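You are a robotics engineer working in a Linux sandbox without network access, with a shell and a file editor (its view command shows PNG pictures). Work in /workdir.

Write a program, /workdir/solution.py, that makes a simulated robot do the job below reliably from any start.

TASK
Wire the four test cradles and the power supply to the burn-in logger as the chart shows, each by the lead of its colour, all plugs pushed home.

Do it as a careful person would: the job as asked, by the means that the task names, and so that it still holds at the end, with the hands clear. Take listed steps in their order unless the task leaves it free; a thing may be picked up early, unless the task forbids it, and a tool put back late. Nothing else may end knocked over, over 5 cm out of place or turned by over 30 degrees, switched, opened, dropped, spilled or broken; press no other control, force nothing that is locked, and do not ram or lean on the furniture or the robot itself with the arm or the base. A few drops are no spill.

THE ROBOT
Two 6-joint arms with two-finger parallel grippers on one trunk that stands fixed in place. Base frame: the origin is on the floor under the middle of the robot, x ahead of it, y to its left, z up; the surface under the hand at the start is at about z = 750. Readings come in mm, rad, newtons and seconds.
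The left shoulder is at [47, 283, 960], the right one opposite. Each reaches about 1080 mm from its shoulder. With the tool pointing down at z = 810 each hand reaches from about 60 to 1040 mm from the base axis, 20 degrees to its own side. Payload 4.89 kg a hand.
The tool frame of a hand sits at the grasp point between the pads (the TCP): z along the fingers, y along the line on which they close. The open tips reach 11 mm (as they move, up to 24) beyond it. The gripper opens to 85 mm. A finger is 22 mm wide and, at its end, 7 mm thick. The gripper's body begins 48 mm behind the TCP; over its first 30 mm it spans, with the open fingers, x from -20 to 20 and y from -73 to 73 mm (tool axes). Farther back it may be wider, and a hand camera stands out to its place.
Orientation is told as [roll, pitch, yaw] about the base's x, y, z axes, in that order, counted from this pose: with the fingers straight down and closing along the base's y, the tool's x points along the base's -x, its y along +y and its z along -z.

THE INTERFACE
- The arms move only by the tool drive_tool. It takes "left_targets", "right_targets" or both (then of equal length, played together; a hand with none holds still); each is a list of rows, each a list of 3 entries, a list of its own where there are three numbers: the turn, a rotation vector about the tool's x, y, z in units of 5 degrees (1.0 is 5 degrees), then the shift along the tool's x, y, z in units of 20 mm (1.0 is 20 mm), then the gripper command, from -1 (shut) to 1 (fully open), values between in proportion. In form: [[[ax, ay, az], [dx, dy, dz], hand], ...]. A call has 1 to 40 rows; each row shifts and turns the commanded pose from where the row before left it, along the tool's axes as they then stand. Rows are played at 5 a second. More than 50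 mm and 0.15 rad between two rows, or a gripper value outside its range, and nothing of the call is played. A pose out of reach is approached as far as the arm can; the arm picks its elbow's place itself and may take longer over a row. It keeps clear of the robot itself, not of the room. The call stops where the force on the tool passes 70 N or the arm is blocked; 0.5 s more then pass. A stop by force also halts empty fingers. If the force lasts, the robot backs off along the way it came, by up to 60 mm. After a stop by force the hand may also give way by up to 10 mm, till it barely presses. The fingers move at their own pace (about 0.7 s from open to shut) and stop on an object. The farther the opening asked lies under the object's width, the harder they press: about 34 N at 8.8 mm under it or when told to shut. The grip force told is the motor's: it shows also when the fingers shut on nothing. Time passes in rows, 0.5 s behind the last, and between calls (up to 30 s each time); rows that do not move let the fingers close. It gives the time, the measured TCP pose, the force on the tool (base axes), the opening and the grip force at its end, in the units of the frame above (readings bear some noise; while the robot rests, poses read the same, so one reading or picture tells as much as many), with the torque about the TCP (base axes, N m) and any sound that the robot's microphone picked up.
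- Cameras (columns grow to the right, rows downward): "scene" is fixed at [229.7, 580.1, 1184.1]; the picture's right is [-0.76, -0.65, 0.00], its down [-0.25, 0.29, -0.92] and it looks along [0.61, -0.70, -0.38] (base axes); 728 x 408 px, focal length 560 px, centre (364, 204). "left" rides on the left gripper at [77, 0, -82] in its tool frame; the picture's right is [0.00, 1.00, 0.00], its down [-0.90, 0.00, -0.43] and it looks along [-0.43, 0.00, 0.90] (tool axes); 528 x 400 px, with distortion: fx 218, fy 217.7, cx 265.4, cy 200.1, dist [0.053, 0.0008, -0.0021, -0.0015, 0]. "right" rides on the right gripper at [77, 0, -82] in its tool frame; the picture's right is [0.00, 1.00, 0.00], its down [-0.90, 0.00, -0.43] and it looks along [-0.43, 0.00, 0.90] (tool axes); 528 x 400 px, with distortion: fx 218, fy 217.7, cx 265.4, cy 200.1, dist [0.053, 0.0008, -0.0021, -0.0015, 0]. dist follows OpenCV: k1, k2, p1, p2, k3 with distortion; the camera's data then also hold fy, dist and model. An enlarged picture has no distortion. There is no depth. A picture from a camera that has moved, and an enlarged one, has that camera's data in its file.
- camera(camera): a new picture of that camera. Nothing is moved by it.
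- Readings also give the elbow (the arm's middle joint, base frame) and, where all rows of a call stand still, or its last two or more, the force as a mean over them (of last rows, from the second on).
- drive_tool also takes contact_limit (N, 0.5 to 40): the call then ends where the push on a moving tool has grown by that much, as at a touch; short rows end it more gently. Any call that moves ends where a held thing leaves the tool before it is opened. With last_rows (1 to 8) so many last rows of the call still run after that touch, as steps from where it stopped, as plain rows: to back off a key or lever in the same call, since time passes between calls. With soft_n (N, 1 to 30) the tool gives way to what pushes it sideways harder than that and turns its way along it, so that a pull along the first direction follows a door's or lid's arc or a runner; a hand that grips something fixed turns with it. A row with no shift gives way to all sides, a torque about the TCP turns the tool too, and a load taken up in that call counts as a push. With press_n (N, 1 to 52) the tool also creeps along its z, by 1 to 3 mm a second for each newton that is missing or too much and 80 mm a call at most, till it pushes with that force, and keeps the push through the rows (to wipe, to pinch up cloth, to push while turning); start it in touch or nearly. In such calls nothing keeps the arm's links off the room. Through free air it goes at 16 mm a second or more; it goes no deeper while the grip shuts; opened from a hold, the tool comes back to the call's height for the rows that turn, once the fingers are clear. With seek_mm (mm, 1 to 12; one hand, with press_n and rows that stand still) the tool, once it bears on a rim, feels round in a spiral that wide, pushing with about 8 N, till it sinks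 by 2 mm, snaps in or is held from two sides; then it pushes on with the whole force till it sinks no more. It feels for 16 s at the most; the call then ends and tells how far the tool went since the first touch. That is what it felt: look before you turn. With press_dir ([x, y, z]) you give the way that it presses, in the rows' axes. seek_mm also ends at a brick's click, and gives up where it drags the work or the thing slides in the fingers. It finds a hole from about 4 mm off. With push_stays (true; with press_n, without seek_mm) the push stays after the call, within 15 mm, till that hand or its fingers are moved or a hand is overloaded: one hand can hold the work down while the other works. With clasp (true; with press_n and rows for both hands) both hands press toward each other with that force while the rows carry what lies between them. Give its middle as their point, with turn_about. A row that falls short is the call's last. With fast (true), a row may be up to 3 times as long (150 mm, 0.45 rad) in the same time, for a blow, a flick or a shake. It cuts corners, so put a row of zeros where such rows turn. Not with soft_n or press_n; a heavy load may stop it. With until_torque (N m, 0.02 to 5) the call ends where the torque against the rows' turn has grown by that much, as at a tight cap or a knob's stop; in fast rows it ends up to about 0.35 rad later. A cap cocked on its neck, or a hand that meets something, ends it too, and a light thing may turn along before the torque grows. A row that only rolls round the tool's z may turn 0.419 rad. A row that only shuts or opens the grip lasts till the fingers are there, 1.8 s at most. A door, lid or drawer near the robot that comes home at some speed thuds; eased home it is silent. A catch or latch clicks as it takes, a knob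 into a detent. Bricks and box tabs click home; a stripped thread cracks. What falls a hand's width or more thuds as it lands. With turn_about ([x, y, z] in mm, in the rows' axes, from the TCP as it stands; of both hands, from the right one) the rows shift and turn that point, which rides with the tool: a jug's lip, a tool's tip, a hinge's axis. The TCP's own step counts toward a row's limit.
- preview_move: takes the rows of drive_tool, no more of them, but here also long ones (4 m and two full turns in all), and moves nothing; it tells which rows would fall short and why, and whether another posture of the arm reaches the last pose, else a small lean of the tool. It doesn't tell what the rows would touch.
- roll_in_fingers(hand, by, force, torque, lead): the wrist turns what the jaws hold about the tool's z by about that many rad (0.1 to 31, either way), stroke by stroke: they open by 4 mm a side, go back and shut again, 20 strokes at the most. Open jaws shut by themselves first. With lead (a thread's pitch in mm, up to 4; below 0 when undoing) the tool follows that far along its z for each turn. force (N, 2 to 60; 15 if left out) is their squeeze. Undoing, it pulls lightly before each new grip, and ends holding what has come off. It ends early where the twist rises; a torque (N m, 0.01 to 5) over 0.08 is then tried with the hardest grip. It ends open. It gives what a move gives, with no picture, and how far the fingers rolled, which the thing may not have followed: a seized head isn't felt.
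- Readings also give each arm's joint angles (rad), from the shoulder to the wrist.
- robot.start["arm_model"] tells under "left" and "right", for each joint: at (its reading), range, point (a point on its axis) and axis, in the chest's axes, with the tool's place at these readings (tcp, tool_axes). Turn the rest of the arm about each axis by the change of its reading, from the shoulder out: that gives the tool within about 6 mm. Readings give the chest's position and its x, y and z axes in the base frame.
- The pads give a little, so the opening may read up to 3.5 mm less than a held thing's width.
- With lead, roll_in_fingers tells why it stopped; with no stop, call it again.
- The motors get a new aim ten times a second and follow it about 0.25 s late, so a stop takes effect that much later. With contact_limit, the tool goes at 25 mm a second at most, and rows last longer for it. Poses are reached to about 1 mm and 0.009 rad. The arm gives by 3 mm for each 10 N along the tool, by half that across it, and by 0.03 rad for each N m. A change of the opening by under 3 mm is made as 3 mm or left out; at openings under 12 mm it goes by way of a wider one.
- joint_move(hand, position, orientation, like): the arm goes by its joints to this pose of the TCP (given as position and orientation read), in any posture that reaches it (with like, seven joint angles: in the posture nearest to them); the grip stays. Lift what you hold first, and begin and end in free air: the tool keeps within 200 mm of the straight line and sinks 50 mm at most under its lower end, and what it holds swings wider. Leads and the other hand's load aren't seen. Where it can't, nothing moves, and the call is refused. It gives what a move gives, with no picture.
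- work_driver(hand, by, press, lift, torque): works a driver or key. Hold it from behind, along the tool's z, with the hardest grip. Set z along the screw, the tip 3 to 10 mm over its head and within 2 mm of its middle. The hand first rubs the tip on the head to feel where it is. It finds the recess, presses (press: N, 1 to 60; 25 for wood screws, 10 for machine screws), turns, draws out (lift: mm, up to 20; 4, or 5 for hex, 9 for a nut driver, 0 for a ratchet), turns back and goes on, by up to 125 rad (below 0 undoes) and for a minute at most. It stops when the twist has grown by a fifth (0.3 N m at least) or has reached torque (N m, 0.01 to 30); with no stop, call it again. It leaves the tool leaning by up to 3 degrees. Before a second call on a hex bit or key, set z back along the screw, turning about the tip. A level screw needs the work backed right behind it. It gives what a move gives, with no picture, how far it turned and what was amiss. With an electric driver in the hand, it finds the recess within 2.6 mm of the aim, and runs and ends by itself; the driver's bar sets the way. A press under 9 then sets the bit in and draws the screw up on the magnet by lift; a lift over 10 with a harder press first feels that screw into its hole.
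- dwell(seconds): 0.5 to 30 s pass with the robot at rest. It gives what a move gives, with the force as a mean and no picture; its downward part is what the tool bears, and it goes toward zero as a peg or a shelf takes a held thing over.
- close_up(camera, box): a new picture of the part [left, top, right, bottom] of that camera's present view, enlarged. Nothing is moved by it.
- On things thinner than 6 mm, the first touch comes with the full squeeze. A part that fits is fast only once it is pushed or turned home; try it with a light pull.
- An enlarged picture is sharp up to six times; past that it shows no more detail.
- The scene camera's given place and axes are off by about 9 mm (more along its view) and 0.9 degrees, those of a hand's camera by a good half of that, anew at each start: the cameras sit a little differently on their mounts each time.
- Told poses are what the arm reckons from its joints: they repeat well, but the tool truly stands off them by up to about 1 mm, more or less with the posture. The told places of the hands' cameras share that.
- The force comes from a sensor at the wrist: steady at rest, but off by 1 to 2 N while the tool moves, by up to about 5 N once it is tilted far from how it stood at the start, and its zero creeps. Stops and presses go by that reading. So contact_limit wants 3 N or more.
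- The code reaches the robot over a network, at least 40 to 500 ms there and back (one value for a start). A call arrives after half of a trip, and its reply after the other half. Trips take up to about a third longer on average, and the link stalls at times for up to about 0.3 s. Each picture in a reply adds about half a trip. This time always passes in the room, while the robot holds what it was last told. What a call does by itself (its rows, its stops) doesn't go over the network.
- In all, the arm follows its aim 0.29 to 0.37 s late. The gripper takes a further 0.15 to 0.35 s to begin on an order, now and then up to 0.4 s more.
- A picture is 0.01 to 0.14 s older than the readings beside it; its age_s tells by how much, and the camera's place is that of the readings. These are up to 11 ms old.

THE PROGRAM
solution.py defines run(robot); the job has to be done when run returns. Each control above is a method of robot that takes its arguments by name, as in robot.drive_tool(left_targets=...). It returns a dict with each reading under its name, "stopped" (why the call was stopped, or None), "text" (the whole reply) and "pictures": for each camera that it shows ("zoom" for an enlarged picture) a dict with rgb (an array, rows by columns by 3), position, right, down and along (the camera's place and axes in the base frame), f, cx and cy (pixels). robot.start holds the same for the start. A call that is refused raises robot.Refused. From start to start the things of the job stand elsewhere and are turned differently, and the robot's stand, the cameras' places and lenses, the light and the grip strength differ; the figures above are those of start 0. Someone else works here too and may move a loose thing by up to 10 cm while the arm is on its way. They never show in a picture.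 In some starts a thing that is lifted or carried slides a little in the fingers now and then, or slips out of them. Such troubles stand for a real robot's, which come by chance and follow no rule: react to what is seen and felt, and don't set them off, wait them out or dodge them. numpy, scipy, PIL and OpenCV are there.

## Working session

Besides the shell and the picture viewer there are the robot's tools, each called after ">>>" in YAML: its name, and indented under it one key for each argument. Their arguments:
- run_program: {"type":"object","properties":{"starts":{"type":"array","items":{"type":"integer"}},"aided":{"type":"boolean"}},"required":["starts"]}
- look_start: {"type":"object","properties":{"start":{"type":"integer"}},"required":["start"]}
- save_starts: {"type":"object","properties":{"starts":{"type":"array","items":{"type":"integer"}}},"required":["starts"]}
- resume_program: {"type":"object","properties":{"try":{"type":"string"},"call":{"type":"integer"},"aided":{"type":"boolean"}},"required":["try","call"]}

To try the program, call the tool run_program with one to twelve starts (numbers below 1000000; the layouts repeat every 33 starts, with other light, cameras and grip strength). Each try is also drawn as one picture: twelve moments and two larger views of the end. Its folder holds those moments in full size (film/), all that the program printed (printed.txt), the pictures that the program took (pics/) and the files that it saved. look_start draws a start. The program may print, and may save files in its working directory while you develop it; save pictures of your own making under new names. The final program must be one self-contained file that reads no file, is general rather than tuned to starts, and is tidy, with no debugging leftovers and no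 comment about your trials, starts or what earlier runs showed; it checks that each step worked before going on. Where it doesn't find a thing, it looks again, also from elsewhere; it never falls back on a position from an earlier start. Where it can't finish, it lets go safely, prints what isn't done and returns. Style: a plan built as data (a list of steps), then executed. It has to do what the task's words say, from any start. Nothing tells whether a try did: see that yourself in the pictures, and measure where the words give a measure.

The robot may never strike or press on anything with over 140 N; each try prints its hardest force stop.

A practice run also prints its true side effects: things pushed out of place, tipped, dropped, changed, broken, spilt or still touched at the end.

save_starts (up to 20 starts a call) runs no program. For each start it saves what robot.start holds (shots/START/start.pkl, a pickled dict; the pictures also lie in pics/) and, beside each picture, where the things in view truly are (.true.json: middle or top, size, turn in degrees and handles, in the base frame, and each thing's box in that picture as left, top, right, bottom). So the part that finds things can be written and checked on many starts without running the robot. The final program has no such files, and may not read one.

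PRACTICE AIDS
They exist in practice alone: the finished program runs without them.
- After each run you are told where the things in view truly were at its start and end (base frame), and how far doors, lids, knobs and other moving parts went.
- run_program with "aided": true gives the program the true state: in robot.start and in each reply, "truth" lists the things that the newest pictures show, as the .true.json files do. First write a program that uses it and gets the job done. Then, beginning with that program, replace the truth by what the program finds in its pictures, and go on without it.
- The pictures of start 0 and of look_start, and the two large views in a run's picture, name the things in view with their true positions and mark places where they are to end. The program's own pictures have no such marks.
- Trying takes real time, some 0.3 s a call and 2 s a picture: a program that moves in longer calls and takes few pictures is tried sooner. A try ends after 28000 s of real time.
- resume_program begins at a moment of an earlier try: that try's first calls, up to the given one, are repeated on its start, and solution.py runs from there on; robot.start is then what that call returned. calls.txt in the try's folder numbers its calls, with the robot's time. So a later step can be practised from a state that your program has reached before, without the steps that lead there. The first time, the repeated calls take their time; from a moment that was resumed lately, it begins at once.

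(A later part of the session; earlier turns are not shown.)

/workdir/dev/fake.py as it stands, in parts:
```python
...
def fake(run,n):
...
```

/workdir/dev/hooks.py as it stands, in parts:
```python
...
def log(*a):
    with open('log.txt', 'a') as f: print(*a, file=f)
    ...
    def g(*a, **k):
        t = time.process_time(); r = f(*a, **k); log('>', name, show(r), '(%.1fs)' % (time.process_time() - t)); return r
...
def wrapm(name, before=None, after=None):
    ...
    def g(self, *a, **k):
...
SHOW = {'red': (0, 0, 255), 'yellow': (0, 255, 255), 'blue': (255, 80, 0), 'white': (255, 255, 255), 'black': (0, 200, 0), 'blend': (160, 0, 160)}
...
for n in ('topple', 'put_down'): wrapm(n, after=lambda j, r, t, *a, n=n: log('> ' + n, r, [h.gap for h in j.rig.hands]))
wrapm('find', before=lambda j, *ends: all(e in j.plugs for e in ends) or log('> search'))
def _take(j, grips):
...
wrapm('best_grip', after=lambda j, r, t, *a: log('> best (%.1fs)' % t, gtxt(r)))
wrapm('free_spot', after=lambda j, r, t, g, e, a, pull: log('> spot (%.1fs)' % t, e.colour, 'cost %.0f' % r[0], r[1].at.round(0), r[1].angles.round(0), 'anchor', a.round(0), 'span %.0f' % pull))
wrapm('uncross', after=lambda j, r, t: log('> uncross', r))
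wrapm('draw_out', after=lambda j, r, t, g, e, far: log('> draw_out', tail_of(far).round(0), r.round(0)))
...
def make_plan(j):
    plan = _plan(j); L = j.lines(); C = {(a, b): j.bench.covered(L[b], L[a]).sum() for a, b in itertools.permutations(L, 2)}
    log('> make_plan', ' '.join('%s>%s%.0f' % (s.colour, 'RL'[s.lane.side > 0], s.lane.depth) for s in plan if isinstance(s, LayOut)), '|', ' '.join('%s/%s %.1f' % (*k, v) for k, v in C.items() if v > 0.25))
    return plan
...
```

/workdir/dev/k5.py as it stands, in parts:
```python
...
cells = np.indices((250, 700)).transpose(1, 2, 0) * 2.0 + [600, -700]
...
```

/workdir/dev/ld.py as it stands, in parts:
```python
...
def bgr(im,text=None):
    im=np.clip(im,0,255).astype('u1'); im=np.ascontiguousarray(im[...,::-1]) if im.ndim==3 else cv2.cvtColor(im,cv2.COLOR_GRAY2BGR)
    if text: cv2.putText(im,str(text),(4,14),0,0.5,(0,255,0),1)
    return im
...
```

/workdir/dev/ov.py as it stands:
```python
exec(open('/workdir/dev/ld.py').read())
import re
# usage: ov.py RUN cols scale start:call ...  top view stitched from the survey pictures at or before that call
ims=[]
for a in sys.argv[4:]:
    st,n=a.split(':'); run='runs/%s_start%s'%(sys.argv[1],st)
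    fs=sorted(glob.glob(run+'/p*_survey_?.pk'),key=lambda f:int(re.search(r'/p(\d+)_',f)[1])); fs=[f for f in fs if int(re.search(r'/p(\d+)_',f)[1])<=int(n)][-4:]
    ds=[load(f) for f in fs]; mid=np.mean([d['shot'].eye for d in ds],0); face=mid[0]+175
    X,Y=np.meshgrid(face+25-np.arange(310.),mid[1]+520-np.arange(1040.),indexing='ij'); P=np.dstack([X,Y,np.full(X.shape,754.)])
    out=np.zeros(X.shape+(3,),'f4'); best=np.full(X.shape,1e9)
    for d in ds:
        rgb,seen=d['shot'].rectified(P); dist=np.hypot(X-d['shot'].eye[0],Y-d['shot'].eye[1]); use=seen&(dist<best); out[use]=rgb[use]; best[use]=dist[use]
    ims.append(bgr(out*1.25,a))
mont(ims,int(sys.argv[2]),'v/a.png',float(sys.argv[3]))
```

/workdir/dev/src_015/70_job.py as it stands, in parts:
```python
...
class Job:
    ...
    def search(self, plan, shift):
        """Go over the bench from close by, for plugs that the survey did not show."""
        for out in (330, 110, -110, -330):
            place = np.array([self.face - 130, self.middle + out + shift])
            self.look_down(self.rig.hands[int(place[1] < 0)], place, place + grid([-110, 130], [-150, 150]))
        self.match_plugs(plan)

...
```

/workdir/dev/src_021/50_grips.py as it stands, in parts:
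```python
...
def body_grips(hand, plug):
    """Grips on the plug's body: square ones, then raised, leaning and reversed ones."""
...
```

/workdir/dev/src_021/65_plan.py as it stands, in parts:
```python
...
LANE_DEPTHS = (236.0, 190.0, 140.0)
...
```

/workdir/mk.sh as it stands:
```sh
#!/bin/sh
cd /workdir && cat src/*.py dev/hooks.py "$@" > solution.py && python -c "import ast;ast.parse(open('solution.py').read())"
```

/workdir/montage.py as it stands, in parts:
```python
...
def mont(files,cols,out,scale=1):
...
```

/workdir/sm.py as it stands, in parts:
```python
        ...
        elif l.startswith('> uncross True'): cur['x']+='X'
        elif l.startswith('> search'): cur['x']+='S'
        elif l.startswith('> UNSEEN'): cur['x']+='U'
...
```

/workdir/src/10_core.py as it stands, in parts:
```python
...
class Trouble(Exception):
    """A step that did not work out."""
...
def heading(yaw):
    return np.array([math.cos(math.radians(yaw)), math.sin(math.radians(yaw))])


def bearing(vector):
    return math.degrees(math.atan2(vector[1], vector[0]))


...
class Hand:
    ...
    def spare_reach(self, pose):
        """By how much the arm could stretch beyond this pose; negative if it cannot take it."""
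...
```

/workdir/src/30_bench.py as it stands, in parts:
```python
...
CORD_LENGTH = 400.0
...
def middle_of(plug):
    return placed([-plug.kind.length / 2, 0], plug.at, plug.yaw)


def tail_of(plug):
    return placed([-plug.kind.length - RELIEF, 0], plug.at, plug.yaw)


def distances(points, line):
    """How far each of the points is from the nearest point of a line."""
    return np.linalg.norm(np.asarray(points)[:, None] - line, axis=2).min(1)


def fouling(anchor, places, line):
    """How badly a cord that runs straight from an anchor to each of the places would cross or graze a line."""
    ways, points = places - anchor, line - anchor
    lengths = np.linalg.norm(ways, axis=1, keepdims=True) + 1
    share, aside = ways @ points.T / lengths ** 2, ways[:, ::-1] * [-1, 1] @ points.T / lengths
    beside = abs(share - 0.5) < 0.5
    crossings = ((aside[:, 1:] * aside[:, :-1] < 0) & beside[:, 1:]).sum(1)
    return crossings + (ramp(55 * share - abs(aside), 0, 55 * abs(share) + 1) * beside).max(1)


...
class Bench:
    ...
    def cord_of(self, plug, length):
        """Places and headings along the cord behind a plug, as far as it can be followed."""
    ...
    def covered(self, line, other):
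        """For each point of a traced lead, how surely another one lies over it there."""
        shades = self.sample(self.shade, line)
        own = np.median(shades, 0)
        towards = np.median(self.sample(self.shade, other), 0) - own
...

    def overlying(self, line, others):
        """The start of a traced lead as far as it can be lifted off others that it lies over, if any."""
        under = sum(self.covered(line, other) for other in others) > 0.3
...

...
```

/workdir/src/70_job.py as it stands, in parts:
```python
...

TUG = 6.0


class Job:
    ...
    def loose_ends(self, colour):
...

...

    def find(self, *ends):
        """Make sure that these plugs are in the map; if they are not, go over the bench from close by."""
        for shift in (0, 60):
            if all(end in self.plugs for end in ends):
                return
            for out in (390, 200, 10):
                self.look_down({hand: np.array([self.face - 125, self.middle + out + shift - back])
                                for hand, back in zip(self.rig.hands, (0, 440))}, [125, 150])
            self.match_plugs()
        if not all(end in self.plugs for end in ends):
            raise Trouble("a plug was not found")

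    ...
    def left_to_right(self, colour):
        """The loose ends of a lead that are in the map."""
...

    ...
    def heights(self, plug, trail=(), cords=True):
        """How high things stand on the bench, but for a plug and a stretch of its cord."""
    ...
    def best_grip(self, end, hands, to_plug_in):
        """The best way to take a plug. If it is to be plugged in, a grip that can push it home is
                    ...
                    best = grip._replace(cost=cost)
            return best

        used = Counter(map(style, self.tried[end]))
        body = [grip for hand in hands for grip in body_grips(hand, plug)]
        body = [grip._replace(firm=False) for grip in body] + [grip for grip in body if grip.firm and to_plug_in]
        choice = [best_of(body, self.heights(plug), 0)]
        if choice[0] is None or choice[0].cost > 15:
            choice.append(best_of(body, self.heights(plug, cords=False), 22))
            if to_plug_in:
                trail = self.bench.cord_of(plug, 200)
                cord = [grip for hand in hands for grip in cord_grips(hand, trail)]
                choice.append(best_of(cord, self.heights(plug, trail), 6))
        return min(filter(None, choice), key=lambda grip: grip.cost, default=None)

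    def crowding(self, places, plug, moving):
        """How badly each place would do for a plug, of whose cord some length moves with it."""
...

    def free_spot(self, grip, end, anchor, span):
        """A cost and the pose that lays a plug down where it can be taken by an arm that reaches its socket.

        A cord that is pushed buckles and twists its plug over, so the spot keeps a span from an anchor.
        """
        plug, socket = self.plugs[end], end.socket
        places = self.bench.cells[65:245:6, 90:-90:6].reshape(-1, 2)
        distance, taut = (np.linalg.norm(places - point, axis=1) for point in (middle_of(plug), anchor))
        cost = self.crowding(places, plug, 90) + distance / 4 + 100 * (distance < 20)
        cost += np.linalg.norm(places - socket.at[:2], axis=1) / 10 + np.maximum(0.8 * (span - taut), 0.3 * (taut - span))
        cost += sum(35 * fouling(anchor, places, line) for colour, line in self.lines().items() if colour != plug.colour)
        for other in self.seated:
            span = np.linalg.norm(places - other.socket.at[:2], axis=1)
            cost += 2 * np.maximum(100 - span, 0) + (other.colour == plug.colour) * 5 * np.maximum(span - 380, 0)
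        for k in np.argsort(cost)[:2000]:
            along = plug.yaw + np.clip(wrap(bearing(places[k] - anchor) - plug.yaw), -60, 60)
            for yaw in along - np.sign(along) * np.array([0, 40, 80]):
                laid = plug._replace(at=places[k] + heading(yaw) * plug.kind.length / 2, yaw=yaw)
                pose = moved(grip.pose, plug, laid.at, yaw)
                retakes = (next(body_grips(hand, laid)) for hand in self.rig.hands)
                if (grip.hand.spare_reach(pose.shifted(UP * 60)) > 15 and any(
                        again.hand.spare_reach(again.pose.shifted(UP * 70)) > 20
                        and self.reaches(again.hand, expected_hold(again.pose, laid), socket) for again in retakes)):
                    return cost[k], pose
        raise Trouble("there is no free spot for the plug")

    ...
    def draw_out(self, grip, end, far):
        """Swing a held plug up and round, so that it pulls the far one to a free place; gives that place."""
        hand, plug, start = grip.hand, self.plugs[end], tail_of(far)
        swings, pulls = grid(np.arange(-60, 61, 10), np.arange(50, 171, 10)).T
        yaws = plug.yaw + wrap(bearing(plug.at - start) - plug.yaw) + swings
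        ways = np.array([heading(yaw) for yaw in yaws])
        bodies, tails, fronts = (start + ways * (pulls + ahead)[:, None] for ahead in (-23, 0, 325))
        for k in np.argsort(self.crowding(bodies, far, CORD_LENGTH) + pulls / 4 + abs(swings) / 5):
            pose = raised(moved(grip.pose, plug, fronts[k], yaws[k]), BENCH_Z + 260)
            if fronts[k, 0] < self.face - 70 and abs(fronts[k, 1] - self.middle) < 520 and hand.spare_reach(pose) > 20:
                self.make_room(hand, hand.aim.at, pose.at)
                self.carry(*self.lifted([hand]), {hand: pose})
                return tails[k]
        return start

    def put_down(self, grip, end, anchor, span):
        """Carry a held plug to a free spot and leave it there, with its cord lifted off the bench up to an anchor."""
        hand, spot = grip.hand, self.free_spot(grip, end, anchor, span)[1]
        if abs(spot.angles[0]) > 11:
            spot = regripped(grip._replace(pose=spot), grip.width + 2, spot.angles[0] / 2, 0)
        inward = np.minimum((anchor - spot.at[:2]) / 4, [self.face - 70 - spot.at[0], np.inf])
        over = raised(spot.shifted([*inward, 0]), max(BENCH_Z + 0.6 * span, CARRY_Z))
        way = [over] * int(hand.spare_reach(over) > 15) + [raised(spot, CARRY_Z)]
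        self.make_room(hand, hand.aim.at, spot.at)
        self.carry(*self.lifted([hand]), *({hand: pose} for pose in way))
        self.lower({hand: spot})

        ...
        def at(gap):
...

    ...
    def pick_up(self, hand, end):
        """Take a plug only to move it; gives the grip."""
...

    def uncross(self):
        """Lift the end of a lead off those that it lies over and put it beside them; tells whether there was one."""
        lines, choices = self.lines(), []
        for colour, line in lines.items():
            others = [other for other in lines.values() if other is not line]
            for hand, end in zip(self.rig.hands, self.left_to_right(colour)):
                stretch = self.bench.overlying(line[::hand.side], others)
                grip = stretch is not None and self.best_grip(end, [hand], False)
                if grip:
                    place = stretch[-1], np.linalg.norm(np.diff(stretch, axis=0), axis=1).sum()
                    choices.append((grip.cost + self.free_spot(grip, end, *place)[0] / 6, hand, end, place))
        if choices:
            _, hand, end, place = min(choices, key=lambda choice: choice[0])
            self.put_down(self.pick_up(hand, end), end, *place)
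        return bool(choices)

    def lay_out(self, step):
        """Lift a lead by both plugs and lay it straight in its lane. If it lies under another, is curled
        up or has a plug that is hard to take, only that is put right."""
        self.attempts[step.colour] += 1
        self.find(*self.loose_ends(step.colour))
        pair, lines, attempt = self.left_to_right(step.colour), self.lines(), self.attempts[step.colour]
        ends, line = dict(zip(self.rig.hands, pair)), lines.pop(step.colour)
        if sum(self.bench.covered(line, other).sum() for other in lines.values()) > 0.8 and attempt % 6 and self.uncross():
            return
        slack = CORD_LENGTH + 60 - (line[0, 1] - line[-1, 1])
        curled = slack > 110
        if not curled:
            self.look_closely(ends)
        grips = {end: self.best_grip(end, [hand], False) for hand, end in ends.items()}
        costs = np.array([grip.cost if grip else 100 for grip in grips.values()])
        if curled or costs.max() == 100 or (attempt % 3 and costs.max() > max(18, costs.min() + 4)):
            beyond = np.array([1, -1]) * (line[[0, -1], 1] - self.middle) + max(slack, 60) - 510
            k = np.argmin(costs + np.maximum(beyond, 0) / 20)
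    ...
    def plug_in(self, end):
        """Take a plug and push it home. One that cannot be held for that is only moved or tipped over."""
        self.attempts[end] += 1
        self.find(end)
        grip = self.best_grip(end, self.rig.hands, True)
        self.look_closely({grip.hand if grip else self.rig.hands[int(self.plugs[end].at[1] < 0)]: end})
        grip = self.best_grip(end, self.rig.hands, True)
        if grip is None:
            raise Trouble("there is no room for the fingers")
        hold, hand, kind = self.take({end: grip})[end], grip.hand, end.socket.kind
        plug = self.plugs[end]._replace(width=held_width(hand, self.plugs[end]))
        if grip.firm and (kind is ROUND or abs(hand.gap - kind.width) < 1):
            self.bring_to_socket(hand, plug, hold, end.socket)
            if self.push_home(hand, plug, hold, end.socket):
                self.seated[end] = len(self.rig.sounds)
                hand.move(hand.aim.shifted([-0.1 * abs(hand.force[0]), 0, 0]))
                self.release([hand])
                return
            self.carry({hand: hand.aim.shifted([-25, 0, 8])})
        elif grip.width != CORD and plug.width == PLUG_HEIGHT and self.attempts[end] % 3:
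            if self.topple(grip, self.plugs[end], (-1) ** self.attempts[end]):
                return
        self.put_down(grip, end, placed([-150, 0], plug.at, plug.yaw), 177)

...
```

View /workdir/v/a.png

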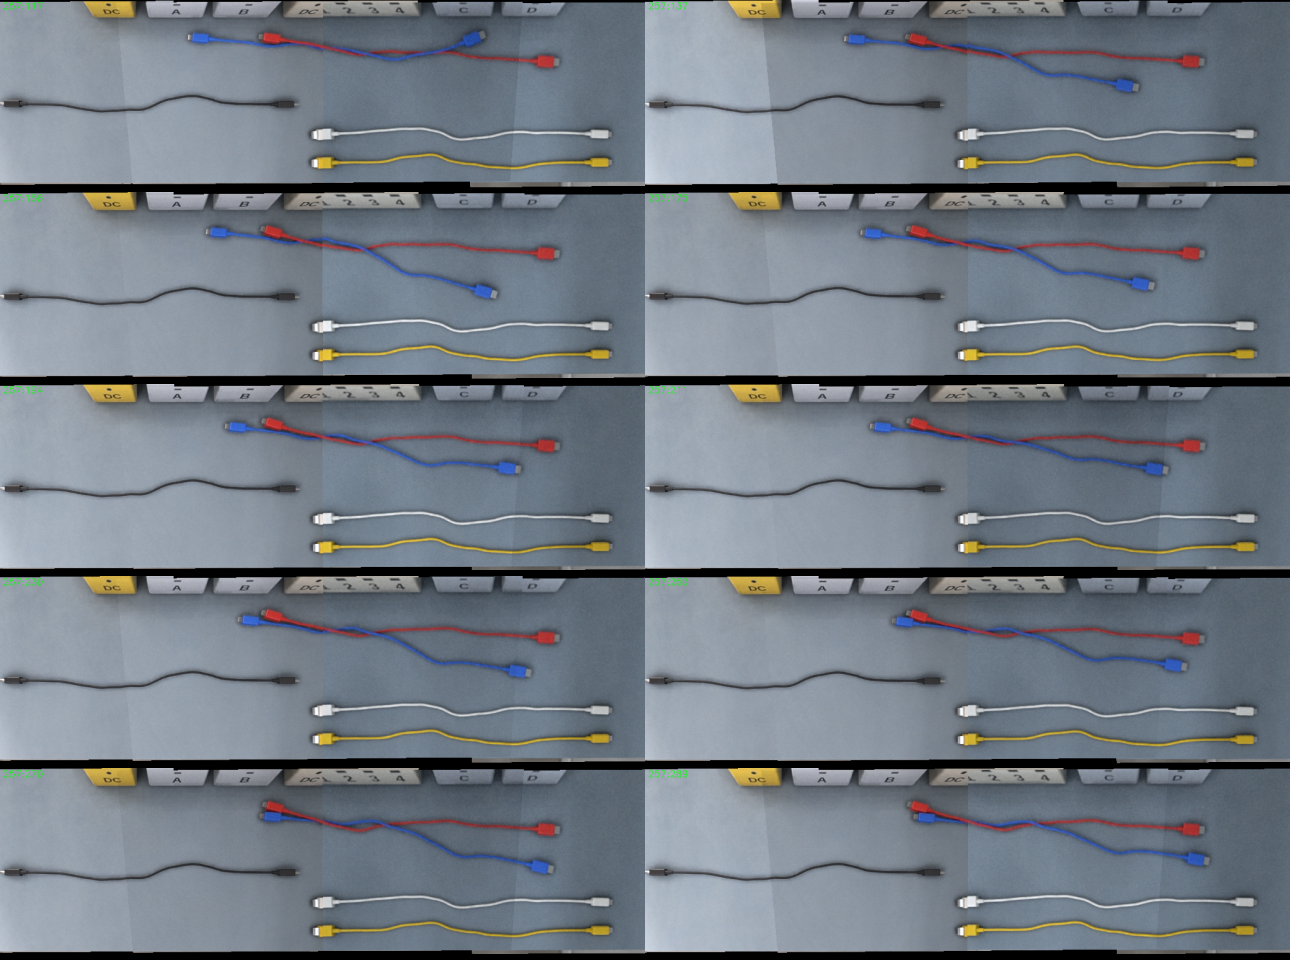

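```bash
cd /workdir; cat dev/u1.py; cat dev/fake.py; grep -E "^===|^> (best|spot|close|grip|took|uncross)|^!!!" runs/023_start257/log.txt | awk '/=== #117/,/=== #156/' | cut -c1-140; echo; grep -E "^===|^> (best|spot|close|grip|took|uncross|make_plan)|^!!!" runs/023_start257/log.txt | awk '/=== #270/,/=== #510/' | cut -c1-130 | grep -v "^> close"
```

```text
exec(open('/workdir/dev/fake.py').read())
ims=[]
for a in sys.argv[1:]:
    r,st,n=a.split(':'); j=fake('runs/%s_start%s'%(r,st),int(n)); im=bgr(j.bench.shade*130)
    print(a,[(s.colour,s.lane.side*s.lane.depth) for s in make_plan(j) if isinstance(s,LayOut)])
    fs=j.free_spot
    def spot(g,e,anchor,span):
        c,p=fs(g,e,anchor,span); print('  ',e.colour,g.hand.name,'grip %.0f spot %.0f span %.0f'%(g.cost,c,span))
        cv2.polylines(im,[np.round((np.array([anchor,p.at[:2]])-j.bench.corner)[:,::-1]).astype('i4')],False,SHOW[e.colour][::-1],1,cv2.LINE_AA); return c,p
    j.free_spot=spot; j.pick_up=lambda h,e:print('  ->',e.colour,h.name); j.put_down=lambda *a:None
    j.uncross(); ims.append(np.ascontiguousarray(im[::-1,::-1][:270,200:-200]))
mont(ims,1,'v/a.png',1)
exec(open('/workdir/dev/ld.py').read())
import re,types
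def fake(run,n):
    st=pickle.load(open('shots/0/start.pkl','rb')); j=Job(Rig(types.SimpleNamespace(start=st)))
    fs=sorted(glob.glob(run+'/p*_survey_?.pk'),key=lambda f:int(re.search(r'/p(\d+)_',f)[1])); fs=[f for f in fs if int(re.search(r'/p(\d+)_',f)[1])<=n][-4:]
    ds=[load(f) for f in fs]; mid=np.mean([d['shot'].eye for d in ds],0); j.face=50*round((mid[0]+170)/50)+5; j.middle=25*round(mid[1]/25)
    j.sockets=[Socket(k,None,{None:np.array([j.face,y+j.middle+25,792.])}) for k,y in zip([ROUND,NARROW,NARROW,ROUND,WIDE,WIDE,WIDE,WIDE,NARROW,NARROW],[310,210,105,5,-39.5,-78.5,-117.5,-156.5,-255,-360])]
    j.wiring={c:[j.sockets[i] for i in v] for c,v in dict(black=[0,3],red=[1,5],blue=[2,4],yellow=[8,7],white=[9,6]).items()}
    j.bench=Bench(j.face,j.middle)
    for d in ds: j.enter(d['shot'])
    j.match_plugs(); return j
=== #117 t=247 real=350 step red lay y=252 depth 190
> best (0.3s) left shift w13 open22.0 [812.2  47.7 777.1] [-10.   0.  82.] h0 cost 36.9
> spot (0.1s) red cost 39 [755.  54. 777.] [-10.   0. 105.] anchor [794. -72.] span 140
> best (0.3s) right shift w17 open23.5 [ 809.4 -265.6  777.1] [ 10.   0. -68.] h0 cost 17.1
> spot (0.2s) blue cost 107 [ 740. -273.  777.] [  10.    0. -105.] anchor [798. -74.] span 209
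> close w-blue(821,-280,-68|0.91)
> best (0.2s) right shift w17 open23.5 [ 809.4 -265.9  777.1] [ 10.   0. -68.] h0 cost 17.1
> grip right shift w17 open23.5 [ 809.4 -265.9  777.1] [ 10.   0. -68.] h0 cost 17.1
> took 17.6 [-17.2   0.   22.8]
> spot (0.1s) blue cost 107 [ 740. -273.  777.] [  10.    0. -105.] anchor [798. -74.] span 209
> uncross True
=== #137 t=291 real=415 step blue lay y=252 depth 236
> best (0.3s) left shift w13 open22.0 [810.9  53.8 777.1] [-10.   0.  76.] h0 cost 35.0
> spot (0.2s) red cost 38 [754.  54. 777.] [-10.   0. 114.] anchor [797. -29.] span 95
> best (0.1s) right shift w17 open26.0 [ 743.7 -271.9  776.3] [   0.  -15. -100.] h0 cost 8.0
> spot (0.2s) blue cost 108 [ 706. -271.  776.] [   0.  -15. -112.] anchor [805. -30.] span 270
> close w-blue(740,-293,-102|0.92)
> best (0.1s) right shift w17 open26.0 [ 743.7 -272.2  776.3] [   0.  -15. -102.] h0 cost 8.0
> grip right shift w17 open26.0 [ 743.7 -272.2  776.3] [   0.  -15. -102.] h0 cost 8.0
> took 16.8 [-14.7   0.   26.8]
> spot (0.2s) blue cost 101 [ 723. -277.  776.] [   0.  -15. -108.] anchor [805. -30.] span 270
> uncross True
=== #156 t=334 real=484 step blue lay y=252 depth 236

=== #270 t=587 real=849 step red lay y=252 depth 190
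> best (0.4s) None
> best (0.1s) right shift w17 open26.0 [ 717.9 -373.5  776.2] [   6.    0. -103.] h0 cost 12.2
> spot (0.2s) blue cost 107 [ 731. -390.  776.] [   6.    0. -101.] anchor [792. -89.] span 309
> best (0.1s) right shift w17 open26.0 [ 718.1 -373.   776.2] [   6.    0. -103.] h0 cost 12.2
> grip right shift w17 open26.0 [ 718.1 -373.   776.2] [   6.    0. -103.] h0 cost 12.2
> took 17.6 [-14.8   0.   22.1]
> spot (0.2s) blue cost 107 [ 731. -390.  776.] [   6.    0. -101.] anchor [792. -89.] span 309
> uncross True
> make_plan red>L190 blue>L236 | red/blue 6.7 blue/red 2.4
=== #289 t=633 real=914 step red lay y=252 depth 190
> best (0.4s) None
> best (0.1s) right shift w17 open26.0 [ 781.  -377.9  776.3] [  0. -15. -94.] h0 cost 8.0
> best (0.1s) right shift w17 open26.0 [ 781.  -377.9  776.3] [  0. -15. -94.] h0 cost 8.0
> grip right shift w17 open26.0 [ 781.  -377.9  776.3] [  0. -15. -94.] h0 cost 8.0
> took 17.2 [-14.5   0.   26.9]
> spot (0.2s) red cost 92 [ 710. -432.  776.] [  0. -15. -94.] anchor [738. -22.] span 415
> make_plan red>L190 blue>L236 | red/blue 7.7 blue/red 3.1 blue/yellow 3.8 blue/white 3.5
=== #314 t=713 real=1064 step red lay y=252 depth 190
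> best (0.4s) None
> best (0.1s) right shift w17 open26.0 [ 709.3 -431.2  776.6] [  0. -22. -92.] h0 cost 8.9
> spot (0.2s) red cost 69 [ 770. -425.  777.] [  0. -22. -63.] anchor [ 698. -283.] span 169
> best (0.1s) right shift w17 open26.0 [ 710.3 -430.6  776.6] [  0. -22. -93.] h0 cost 8.9
> grip right shift w17 open26.0 [ 710.3 -430.6  776.6] [  0. -22. -93.] h0 cost 8.9
> took 16.8 [-13.7   0.   29.8]
> spot (0.2s) red cost 69 [ 770. -425.  777.] [  0. -22. -63.] anchor [ 698. -283.] span 169
> uncross True
> make_plan red>L190 blue>L236 | red/blue 5.2 blue/red 2.8 blue/yellow 4.2 blue/white 3.4
=== #333 t=751 real=1111 step red lay y=252 depth 190
> best (0.4s) None
> best (0.1s) right shift w17 open26.0 [ 716.2 -373.9  776.2] [ -6.   0. 127.] h0 cost 13.2
> spot (0.2s) blue cost 140 [ 723. -475.  776.] [-6.  0. 92.] anchor [712. -86.] span 389
> best (0.1s) right shift w17 open26.0 [ 717.1 -373.3  776.2] [ -6.   0. 128.] h0 cost 13.2
> grip right shift w17 open26.0 [ 717.1 -373.3  776.2] [ -6.   0. 128.] h0 cost 13.2
> took 17.6 [14.9  0.  22. ]
> spot (0.2s) blue cost 141 [ 717. -475.  776.] [-6.  0. 91.] anchor [712. -86.] span 389
> uncross True
> make_plan blue>L236 red>L190 | red/blue 2.3 blue/red 2.8
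=== #353 t=802 real=1195 step blue lay y=252 depth 236
> best (0.4s) left shift w13 open22.0 [772.5 -33.1 777.1] [10.  0. 49.] h0 cost 20.6
> spot (0.2s) red cost 83 [709. -11. 777.] [10.  0. 88.] anchor [ 696. -233.] span 235
> best (0.1s) right shift w17 open26.0 [ 717.9 -477.5  774.2] [  0.   0. -88.] h0 cost 12.9
> spot (0.2s) blue cost 122 [ 787. -487.  774.] [  0.   0. -80.] anchor [ 729. -156.] span 337
> best (0.2s) right shift w17 open26.0 [ 719.1 -476.8  774.2] [  0.   0. -88.] h0 cost 12.9
> grip right shift w17 open26.0 [ 719.1 -476.8  774.2] [  0.   0. -88.] h0 cost 12.9
> took 16.8 [-14.1   0.   20. ]
> spot (0.2s) blue cost 122 [ 733. -493.  774.] [  0.   0. -89.] anchor [ 729. -156.] span 337
> uncross True
> make_plan blue>L236 red>L190 | red/blue 1.6 blue/red 2.1
=== #373 t=850 real=1260 step blue lay y=252 depth 236
> best (0.5s) left shift w13 open17.5 [728.6 -53.6 777.8] [-17.   0.  90.] h0 cost 24.6
> best (0.1s) right shift w17 open26.0 [ 738.  -492.7  777.3] [-10.   0. -88.] h0 cost 13.0
> grip left shift w13 open17.5 [728.6 -53.6 777.8] [-17.   0.  90.] h0 cost 24.6
> grip right shift w17 open26.0 [ 738.  -492.7  777.3] [-10.   0. -88.] h0 cost 13.0
!!! do: the fingers missed the plug
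> make_plan blue>L236 red>L190 | red/blue 1.1 blue/red 2.3
=== #390 t=880 real=1292 step blue lay y=252 depth 236
> best (0.2s) left shift w13 open22.0 [768.2 -27.8 776.3] [   0.  -15. -125.] h0 cost 13.1
> spot (0.2s) red cost 73 [746.  14. 776.] [   0.  -15. -102.] anchor [ 693. -246.] span 248
> best (0.2s) right shift w17 open26.0 [ 732.8 -487.   776.3] [  0. -15. -88.] h0 cost 14.0
> spot (0.2s) blue cost 122 [ 751. -498.  776.] [  0. -15. -87.] anchor [ 731. -163.] span 343
> best (0.2s) left shift w13 open19.5 [768.2 -33.8 776.3] [   0.  -15. -124.] h0 cost 10.7
> grip left shift w13 open19.5 [768.2 -33.8 776.3] [   0.  -15. -124.] h0 cost 10.7
> took 12.8 [13.5  0.  19. ]
> spot (0.2s) red cost 71 [747.   8. 776.] [   0.  -15. -102.] anchor [ 693. -246.] span 248
> uncross True
> make_plan blue>L236 red>L190 | red/blue 2.6 blue/red 3.8
=== #410 t=927 real=1348 step blue lay y=252 depth 236
> best (0.1s) left shift w13 open22.0 [742.6  -7.1 776.6] [  0. -22.  79.] h0 cost 8.9
> spot (0.2s) red cost 75 [676.  17. 777.] [  0. -22. 104.] anchor [ 711. -125.] span 143
> best (0.1s) right shift w17 open26.0 [ 732.6 -487.5  776.3] [  0. -15. -88.] h0 cost 14.0
> spot (0.2s) blue cost 120 [ 786. -498.  776.] [  0. -15. -82.] anchor [ 736. -128.] span 379
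> best (0.1s) left shift w13 open22.0 [744.2  -6.6 776.6] [  0. -22.  78.] h0 cost 8.9
> grip left shift w13 open22.0 [744.2  -6.6 776.6] [  0. -22.  78.] h0 cost 8.9
> took 13.2 [-13.9   0.   29.4]
> spot (0.2s) red cost 71 [748.  17. 777.] [  0. -22.  76.] anchor [ 711. -125.] span 143
> uncross True
> make_plan blue>L236 red>L190 | blue/red 3.4
=== #430 t=968 real=1398 step blue lay y=252 depth 236
> best (0.2s) left shift w13 open22.0 [734.5 -35.7 776.3] [  0. -15. -90.] h0 cost 12.6
> best (0.2s) right shift w17 open26.0 [ 733.4 -486.5  776.3] [  0. -15. -90.] h0 cost 14.0
> grip left shift w13 open22.0 [734.5 -35.7 776.3] [  0. -15. -90.] h0 cost 12.6
> grip right shift w17 open26.0 [ 733.4 -486.5  776.3] [  0. -15. -90.] h0 cost 14.0
> took 13.2 [ 2.5  0.  21.8]
> took 16.8 [-14.6   0.   26.9]
=== #452 t=1032 real=1524 step red lay y=252 depth 190
> best (0.1s) left shift w13 open22.0 [615.5 463.6 776.6] [  0. -22.  90.] h0 cost 8.9
> spot (0.2s) blue cost 124 [636. 467. 777.] [  0. -22.  87.] anchor [615.  63.] span 423
> best (0.2s) right shift w17 open26.0 [614.8  41.3 776.6] [  0. -22. -90.] h0 cost 15.6
> spot (0.2s) blue cost 134 [636.  33. 777.] [  0. -22. -87.] anchor [615. 448.] span 429
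> best (0.2s) left shift w13 open22.0 [617.7 461.4 776.6] [  0. -22.  88.] h0 cost 8.9
> grip left shift w13 open22.0 [617.7 461.4 776.6] [  0. -22.  88.] h0 cost 8.9
> took 13.2 [-13.2   0.   29.1]
> spot (0.2s) blue cost 124 [642. 467. 777.] [  0. -22.  86.] anchor [615.  63.] span 423
> uncross True
> make_plan blue>R140 red>L236 | blue/red 1.7
=== #471 t=1083 real=1605 step blue lay y=-252 depth 140
> best (0.2s) left shift w13 open22.0 [641.9 473.4 775.6] [ 0. -8. 84.] h0 cost 8.9
> best (0.3s) right shift w17 open26.0 [619.   50.1 776.6] [  0. -22. -92.] h0 cost 15.6
> grip left shift w13 open22.0 [641.9 473.4 775.6] [ 0. -8. 84.] h0 cost 8.9
> grip right shift w17 open26.0 [619.   50.1 776.6] [  0. -22. -92.] h0 cost 15.6
> took 12.8 [-14.5   0.   22.6]
> took 17.2 [-14.    0.   29.9]
!!! do: the plug slipped out
> make_plan red>L190 blue>L236 | 
=== #497 t=1152 real=1687 step red lay y=252 depth 190
> best (0.2s) left shift w13 open22.0 [602.1 513.6 776.6] [  0. -22.  42.] h0 cost 12.5
> best (0.2s) right shift w17 open26.0 [672.7 137.5 775.5] [  0.  -8. -78.] h0 cost 9.6
> grip left shift w13 open22.0 [602.1 513.6 776.6] [  0. -22.  42.] h0 cost 12.5
> grip right shift w17 open26.0 [672.7 137.5 775.5] [  0.  -8. -78.] h0 cost 9.6
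> took 13.2 [-15.4   0.   30.5]
> took 17.2 [-15.6   0.   23.9]
=== #519 t=1197 real=1740 step blue lay y=252 depth 236
> best (0.2s) left shift w13 open22.0 [707.5   3.4 774.3] [ 0.  0. 80.] h0 cost 9.9
> best (0.2s) right shift w17 open26.0 [ 708.5 -427.9  775.5] [  0.  -8. -90.] h0 cost 14.9
> grip left shift w13 open22.0 [707.5   3.4 774.3] [ 0.  0. 80.] h0 cost 9.9
> grip right shift w17 open26.0 [ 708.5 -427.9  775.5] [  0.  -8. -90.] h0 cost 14.9
> took 12.8 [-14.4   0.   19.9]
> took 16.8 [-15.1   0.   23.9]
=== #541 t=1258 real=1826 step black round y=5
> best (0.2s) left FIRM w11 open20.0 [712.5  40.  776.3] [  0. -15. -94.] h0 cost 0.0
> best (0.2s) left FIRM w11 open20.0 [713.9  40.  776.3] [  0. -15. -95.] h0 cost 0.0
> grip left FIRM w11 open20.0 [713.9  40.  776.3] [  0. -15. -95.] h0 cost 0.0
> took 11.2 [-14.2   0.   26.4]
=== #564 t=1303 real=1866 step black round y=310
> best (0.2s) left FIRM w11 open20.0 [715.1 380.7 776.3] [  0. -15.  91.] h0 cost 2.5
> best (0.2s) left FIRM w11 open20.0 [715.4 381.  776.3] [  0. -15.  90.] h0 cost 0.0
> grip left FIRM w11 open20.0 [715.4 381.  776.3] [  0. -15.  90.] h0 cost 0.0
> took 10.8 [-14.1   0.   26.4]
=== #586 t=1348 real=1914 step white wide y=-117
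> best (0.2s) right FIRM w17 open26.0 [664.1 -33.  776.3] [  0. -15.  94.] h0 cost 0.0
> best (0.2s) right FIRM w17 open26.0 [665.2 -37.6 776.3] [  0. -15.  93.] h0 cost 0.0
> grip right FIRM w17 open26.0 [665.2 -37.6 776.3] [  0. -15.  93.] h0 cost 0.0
> took 16.8 [-14.4   0.   26.6]
=== #609 t=1395 real=1967 step white narrow y=-361
> best (0.2s) right FIRM w13 open22.0 [ 664.  -448.6  776.3] [  0. -15. -86.] h0 cost 2.5
> best (0.2s) right FIRM w13 open22.0 [ 663.  -448.   776.3] [  0. -15. -84.] h0 cost 0.0
> grip right FIRM w13 open22.0 [ 663.  -448.   776.3] [  0. -15. -84.] h0 cost 0.0
> took 12.8 [-14.9   0.   26.9]
=== #631 t=1438 real=2018 step red wide y=-78
> best (0.2s) right FIRM w17 open26.0 [661.4  41.8 776.6] [  0. -22. -90.] h0 cost 0.9
> best (0.2s) right FIRM w17 open26.0 [663.6  39.  776.3] [  0. -15. -90.] h0 cost 0.0
> grip right FIRM w17 open26.0 [663.6  39.  776.3] [  0. -15. -90.] h0 cost 0.0
> took 16.8 [-15.3   0.   26.9]
=== #653 t=1486 real=2068 step red narrow y=210
> best (0.2s) left FIRM w13 open22.0 [681.1 280.9 776.6] [  0. -22.  96.] h0 cost 4.0
> best (0.2s) left FIRM w13 open22.0 [680.5 285.5 776.3] [  0. -15.  96.] h0 cost 0.0
> grip left FIRM w13 open22.0 [680.5 285.5 776.3] [  0. -15.  96.] h0 cost 0.0
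> took 13.2 [-14.3   0.   26.3]
=== #676 t=1530 real=2124 step yellow wide y=-157
> best (0.2s) right FIRM w17 open21.5 [617.7 -41.5 776.3] [  0. -15.  92.] h0 cost 4.4
> best (0.2s) right FIRM w17 open26.0 [618.7 -38.6 776.3] [  0. -15.  90.] h0 cost 0.0
> grip right FIRM w17 open26.0 [618.7 -38.6 776.3] [  0. -15.  90.] h0 cost 0.0
> took 16.8 [-14.8   0.   26.8]
=== #700 t=1581 real=2173 step yellow narrow y=-256
> best (0.2s) right FIRM w13 open22.0 [ 613.9 -463.1  777.1] [ 10.   0. -86.] h0 cost 5.0
> best (0.2s) right FIRM w13 open22.0 [ 617.8 -455.9  776.3] [  0. -15. -85.] h0 cost 0.0
> grip right FIRM w13 open22.0 [ 617.8 -455.9  776.3] [  0. -15. -85.] h0 cost 0.0
> took 12.8 [-14.2   0.   26.6]
=== #722 t=1628 real=2227 step blue wide y=-40
> best (0.2s) right FIRM w17 open26.0 [615.7  40.  776.3] [  0. -15. -90.] h0 cost 0.0
> best (0.2s) right FIRM w17 open26.0 [618.6  39.8 776.3] [  0. -15. -89.] h0 cost 0.0
> grip right FIRM w17 open26.0 [618.6  39.8 776.3] [  0. -15. -89.] h0 cost 0.0
> took 17.2 [-14.3   0.   26.8]
=== #744 t=1674 real=2288 step blue narrow y=105
> best (0.2s) left FIRM w13 open22.0 [644.1 315.7 776.3] [  0. -15. 104.] h0 cost 0.0
> best (0.2s) left FIRM w13 open22.0 [645.6 315.7 776.3] [  0. -15. 103.] h0 cost 0.0
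> grip left FIRM w13 open22.0 [645.6 315.7 776.3] [  0. -15. 103.] h0 cost 0.0
> took 13.2 [-14.8   0.   26.9]
> make_plan  | 
```

```bash
cd /workdir; for a in "230 50 white" "233 50 white" "220 116 red"; do set -- $a; awk -v n="=== #$2 " 'index($0,n)==1{p=1} p&&/^> survey/{print;exit}' runs/022_start$1/log.txt | grep -o "[a-z]-$3([^)]*)" | tr '\n' ' '; echo; done; grep -c "" src/70_job.py; python - <<'EOF'
import json,glob
import numpy as np
# where the bench's front edge is, against the boxes' face, is measured from the maps below
EOF
python dev/ov.py 022 1 0.8 230:68 233:68 220:138
```

```text
w-white(674,322,85|0.93) n-white(633,-144,-96|0.90) 
w-white(691,203,85|0.92) n-white(645,-263,-96|0.95) 
w-red(758,-321,-84|0.89) n-red(803,141,87|0.88) 
597
```

View /workdir/v/a.png

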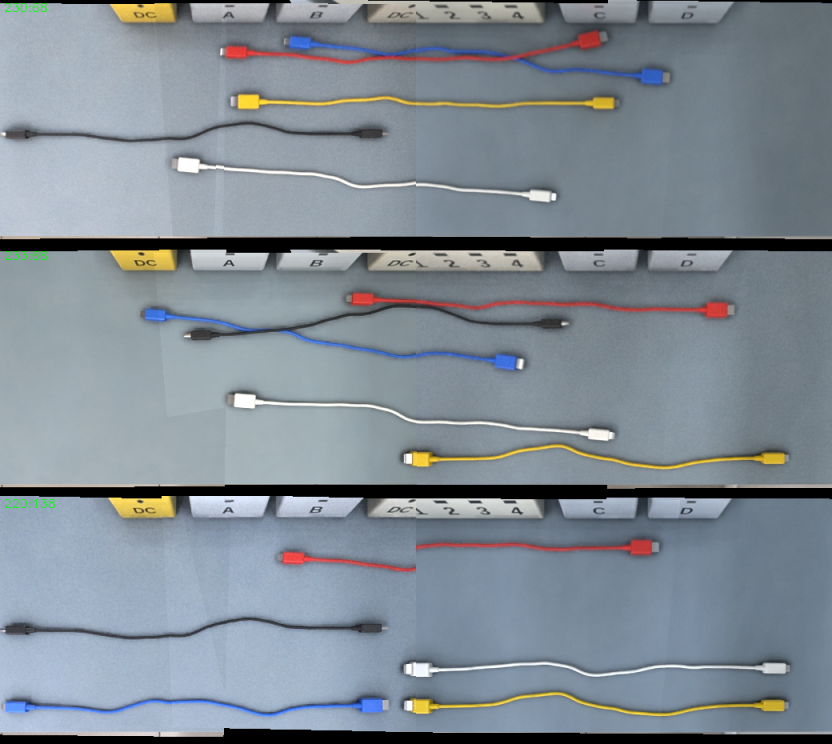

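```bash
cd /workdir; cp -r src dev/src_023; python - <<'EOF'
p='src/70_job.py'; s=open(p).read()
def rep(a,b,cnt=1):
    global s
    assert s.count(a)==cnt,(a,s.count(a)); s=s.replace(a,b)

rep('''    def free_spot(self, grip, end, anchor, span):
        """A cost and the pose that lays a plug down where it can be taken by an arm that reaches its socket.

        A cord that is pushed buckles and twists its plug over, so the spot keeps a span from an anchor.
        """
        plug, socket = self.plugs[end], end.socket
        places = self.bench.cells[65:245:6, 90:-90:6].reshape(-1, 2)
        distance, taut = (np.linalg.norm(places - point, axis=1) for point in (middle_of(plug), anchor))
        cost = self.crowding(places, plug, 90) + distance / 4 + 100 * (distance < 20)
''','''    def free_spot(self, grip, end, anchor, span, shift=0.0):
        """A cost and the pose that lays a plug down where it can be taken by an arm that reaches its socket.

        A cord that is pushed buckles and twists its plug over, so the spot keeps a span from an anchor.
        Other things being equal, it lies at the given shift from where the plug is.
        """
        plug, socket = self.plugs[end], end.socket
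        places = self.bench.cells[65:245:6, 90:-90:6].reshape(-1, 2)
        distance, miss, taut = (np.linalg.norm(places - point, axis=1)
                                for point in (middle_of(plug), middle_of(plug) + shift, anchor))
        cost = self.crowding(places, plug, 90) + miss / 4 + 100 * (distance < 20)
''')
rep('''            if fronts[k, 0] < self.face - 70 and abs(fronts[k, 1] - self.middle) < 520 and hand.spare_reach(pose) > 20:
''','''            over_bench = 70 < self.face - fronts[k, 0] < LANE_DEPTHS[0] and abs(fronts[k, 1] - self.middle) < 520
            if over_bench and hand.spare_reach(pose) > 20:
''')
rep('''    def put_down(self, grip, end, anchor, span):
        """Carry a held plug to a free spot and leave it there, with its cord lifted off the bench up to an anchor."""
        hand, spot = grip.hand, self.free_spot(grip, end, anchor, span)[1]
''','''    def put_down(self, grip, end, anchor, span, shift=0.0):
        """Carry a held plug to a free spot and leave it there, with its cord lifted off the bench up to an anchor."""
        hand, spot = grip.hand, self.free_spot(grip, end, anchor, span, shift)[1]
''')
a=s.index('    def uncross(self):'); b=s.index('    def lay_out(self, step):')
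s=s[:a]+'''    def draw_aside(self, hand, end):
        """Make room for the fingers at a plug: move the lead that runs closest past it, by the end on that side."""
        lines, body = self.lines(), middle_of(self.plugs[end])
        colour = min(set(lines) - {end.colour}, key=lambda colour: distances([body], lines[colour])[0])
        line, neighbour = lines[colour][::hand.side], self.left_to_right(colour)[hand.side < 0]
        stretch = line[:distances(line, [body]).argmin() + 1]
        away = heading(bearing(stretch[-1] - body))
        self.put_down(self.pick_up(hand, neighbour), neighbour, stretch[-1] + 8 * away, length_of(stretch) + 50, 90 * away)

    def uncross(self, attempt):
        """Lift the end of a lead off those that it lies over and put it beside them; tells whether there was one."""
        lines, choices = self.lines(), []
        for colour, line in lines.items():
            others = [other for other in lines.values() if other is not line]
            for hand, end in zip(self.rig.hands, self.left_to_right(colour)):
                stretch = self.bench.overlying(line[::hand.side], others)
                if stretch is not None:
                    grip = self.best_grip(end, [hand], False) or next(body_grips(hand, self.plugs[end]))._replace(cost=45)
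                    place = stretch[-1], length_of(stretch)
                    cost = grip.cost + self.free_spot(grip, end, *place)[0] / 2 + 4 * len(self.tried[end])
                    choices.append((cost, grip, end, place))
        if not choices:
            return False
        _, grip, end, place = min(choices, key=lambda choice: choice[0])
        if grip.cost > CRAMPED + 8 and attempt % 3:
            self.draw_aside(grip.hand, end)
        else:
            self.put_down(self.pick_up(grip.hand, end), end, *place)
        return True

    def pull_into_view(self, end):
        """Draw a lead along by the one plug that is seen; the other may be hidden or hang over the bench's edge."""
        plug = self.plugs[end]
        line = np.array([plug.at, tail_of(plug), *(at for at, _ in self.bench.cord_of(plug, CORD_LENGTH))])
        line = line[:1 + np.argmax(np.append(line[1:, 0] < self.face - LANE_DEPTHS[0] - 25, True))]
        hand = self.rig.hands[int(plug.at[1] < 0)]
        self.put_down(self.pick_up(hand, end), end, line[-1], max(CORD_LENGTH + 100, length_of(line) + 150))

'''+s[b:]
rep('''        self.find(*self.loose_ends(step.colour))
        pair, lines, attempt = self.left_to_right(step.colour), self.lines(), self.attempts[step.colour]
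        ends, line = dict(zip(self.rig.hands, pair)), lines.pop(step.colour)
        if sum(self.bench.covered(line, other).sum() for other in lines.values()) > 0.8 and attempt % 6 and self.uncross():
            return
''','''        self.search(*self.loose_ends(step.colour))
        pair, lines, attempt = self.left_to_right(step.colour), self.lines(), self.attempts[step.colour]
        if len(pair) == 1:
            self.pull_into_view(*pair)
            return
        ends, line = dict(zip(self.rig.hands, pair)), lines.pop(step.colour)
        beneath = sum(self.bench.covered(line, other).sum() for other in lines.values()) > 0.8
        if beneath and attempt % 6 and self.uncross(attempt):
            return
''')
rep('''    def find(self, *ends):
        """Make sure that these plugs are in the map; if they are not, go over the bench from close by."""''',
'''    def search(self, *ends):
        """Unless all of these plugs are in the map, go over the bench from close by; one at least must be found."""''')
rep('''        if not all(end in self.plugs for end in ends):
            raise Trouble("a plug was not found")''','''        if not any(end in self.plugs for end in ends):
            raise Trouble("a plug was not found")''')
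rep("        self.find(end)\n","        self.search(end)\n")
rep("self.heights(plug, cords=False), 22))","self.heights(plug, cords=False), CRAMPED))")
rep("TUG = 6.0\n","# The force in newtons at which a move gives way, and the cost of a grip that has to push a cord aside.\nTUG = 6.0\nCRAMPED = 22.0\n")
open(p,'w').write(s)

p='src/30_bench.py'; s=open(p).read()
rep('''def fouling(anchor''','''def length_of(line):
    return np.linalg.norm(np.diff(line, axis=0), axis=1).sum()


def fouling(anchor''')
open(p,'w').write(s)

p='dev/hooks.py'; s=open(p).read()
rep("wrapm('find', before","wrapm('search', before")
rep("lambda j, r, t, g, e, a, pull: log('> spot","lambda j, r, t, g, e, a, pull, *sh: log('> spot")
rep("wrapm('uncross', after=lambda j, r, t: log('> uncross', r))","wrapm('uncross', after=lambda j, r, t, a: log('> uncross', r))\nwrapm('draw_aside', before=lambda j, *a: log('> draw_aside'))\nwrapm('pull_into_view', before=lambda j, *a: log('> pull_into_view'))")
open(p,'w').write(s)
p='sm.py'; s=open(p).read()
rep("        elif l.startswith('> search')","        elif l.startswith('> draw_aside'): cur['x']+='A'\n        elif l.startswith('> pull_into_view'): cur['x']+='V'\n        elif l.startswith('> search')")
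open(p,'w').write(s)
EOF
cat dev/ld.py | head -20
cat > dev/u1.py <<'EOF'
exec(open('/workdir/dev/fake.py').read())
ims=[]
for a in sys.argv[1:]:
    r,st,n=a.split(':'); j=fake('runs/%s_start%s'%(r,st),int(n)); im=bgr(j.bench.shade*130)
    print(a,[(s.colour,s.lane.side*s.lane.depth) for s in make_plan(j) if isinstance(s,LayOut)])
    fs=j.free_spot
    def spot(g,e,anchor,span,shift=0.,w=1):
        c,p=fs(g,e,anchor,span,shift); print('  ',e.colour,g.hand.name,'grip %.0f spot %.0f span %.0f'%(g.cost,c,span))
        cv2.polylines(im,[np.round((np.array([anchor,p.at[:2]])-j.bench.corner)[:,::-1]).astype('i4')],False,SHOW[e.colour][::-1],w,cv2.LINE_AA); return c,p
    def pick(h,e):
        print('  ->',e.colour,h.name); return j.best_grip(e,[h],False)
    j.free_spot=spot; j.pick_up=pick; j.put_down=lambda g,e,a,s,sh=0.:g and spot(g,e,a,s,sh,3)
    j.uncross(1); ims.append(np.ascontiguousarray(im[::-1,::-1][:230,250:-150]))
mont(ims,2,'v/a.png',0.8)
EOF
python dev/u1.py 023:257:117 023:257:137 023:257:250 023:257:289 023:257:353 023:257:410 021:224:116 023:257:72
```

```text
import glob,pickle,sys,os
sys.path.insert(0,'/workdir')
exec(''.join(open(f).read() for f in sorted(glob.glob('/workdir/src/*.py'))))
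from montage import mont
np.set_printoptions(precision=2, suppress=True, linewidth=170)
def load(f):
    d=pickle.load(open(f,'rb')); d['rgb']=cv2.imdecode(d['png'],1); d['pose']=Pose(d['at'],*d['angles'])
    d['shot']=Shot(d,d['pose'].world(d['eye']),d['pose'].axes@d['eye_axes']); d['file']=f
    return d
def bgr(im,text=None):
    im=np.clip(im,0,255).astype('u1'); im=np.ascontiguousarray(im[...,::-1]) if im.ndim==3 else cv2.cvtColor(im,cv2.COLOR_GRAY2BGR)
    if text: cv2.putText(im,str(text),(4,14),0,0.5,(0,255,0),1)
    return im
SHOW={'red':(255,0,0),'yellow':(255,255,0),'blue':(0,80,255),'white':(255,255,255),'black':(0,255,0),'blend':(160,0,160)}
def showmap(b,plugs=(),text=None):
    im=sum(b.likeness[c][...,None]*SHOW[c] for c in SHOW)+b.top[...,None]*np.array([35,35,35.])
    im=bgr(im,text)
    for p in plugs:
        k=p.kind; P=placed([[0,k.width/2],[-k.length,k.width/2],[-k.length,-k.width/2],[0,-k.width/2],[k.shell+4,0]],p.at,p.yaw)-b.corner
        cv2.polylines(im,[np.round(P[:,::-1]*16).astype('i4')],True,(255,0,255),1,cv2.LINE_AA,4)
023:257:117 [('blue', 236.0), ('red', 190.0)]
   red left grip 37 spot 38 span 140
   blue right grip 16 spot 106 span 209
  -> blue left
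   blue left grip 15 spot 36 span 174
023:257:137 [('blue', 236.0), ('red', 190.0)]
   red left grip 35 spot 37 span 95
   blue right grip 8 spot 107 span 270
  -> blue left
   blue left grip 14 spot 32 span 156
023:257:250 [('red', 190.0), ('blue', 236.0)]
   red left grip 45 spot 42 span 152
   blue right grip 8 spot 104 span 291
  -> blue right
   blue right grip 8 spot 104 span 291
023:257:289 [('red', 190.0), ('blue', 236.0)]
   red left grip 45 spot 42 span 161
   blue right grip 8 spot 114 span 319
  -> blue right
   blue right grip 8 spot 114 span 319
023:257:353 [('red', 190.0), ('blue', 236.0)]
   red left grip 21 spot 86 span 235
   blue right grip 8 spot 122 span 337
  -> red left
   red left grip 21 spot 86 span 235
023:257:410 [('red', 190.0), ('blue', 236.0)]
   red left grip 8 spot 75 span 143
   blue right grip 8 spot 120 span 379
  -> red left
   red left grip 8 spot 75 span 143
021:224:116 [('blue', 236.0), ('red', 190.0)]
   red left grip 35 spot 39 span 131
   blue right grip 8 spot 100 span 232
  -> blue left
   blue left grip 14 spot 32 span 156
023:257:72 [('black', 140.0), ('red', 190.0), ('blue', 236.0)]
   red left grip 37 spot 94 span 113
   blue right grip 17 spot 92 span 196
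   black left grip 8 spot 19 span 317
   black right grip 17 spot 153 span 115
  -> black left
   black left grip 8 spot 19 span 317
```

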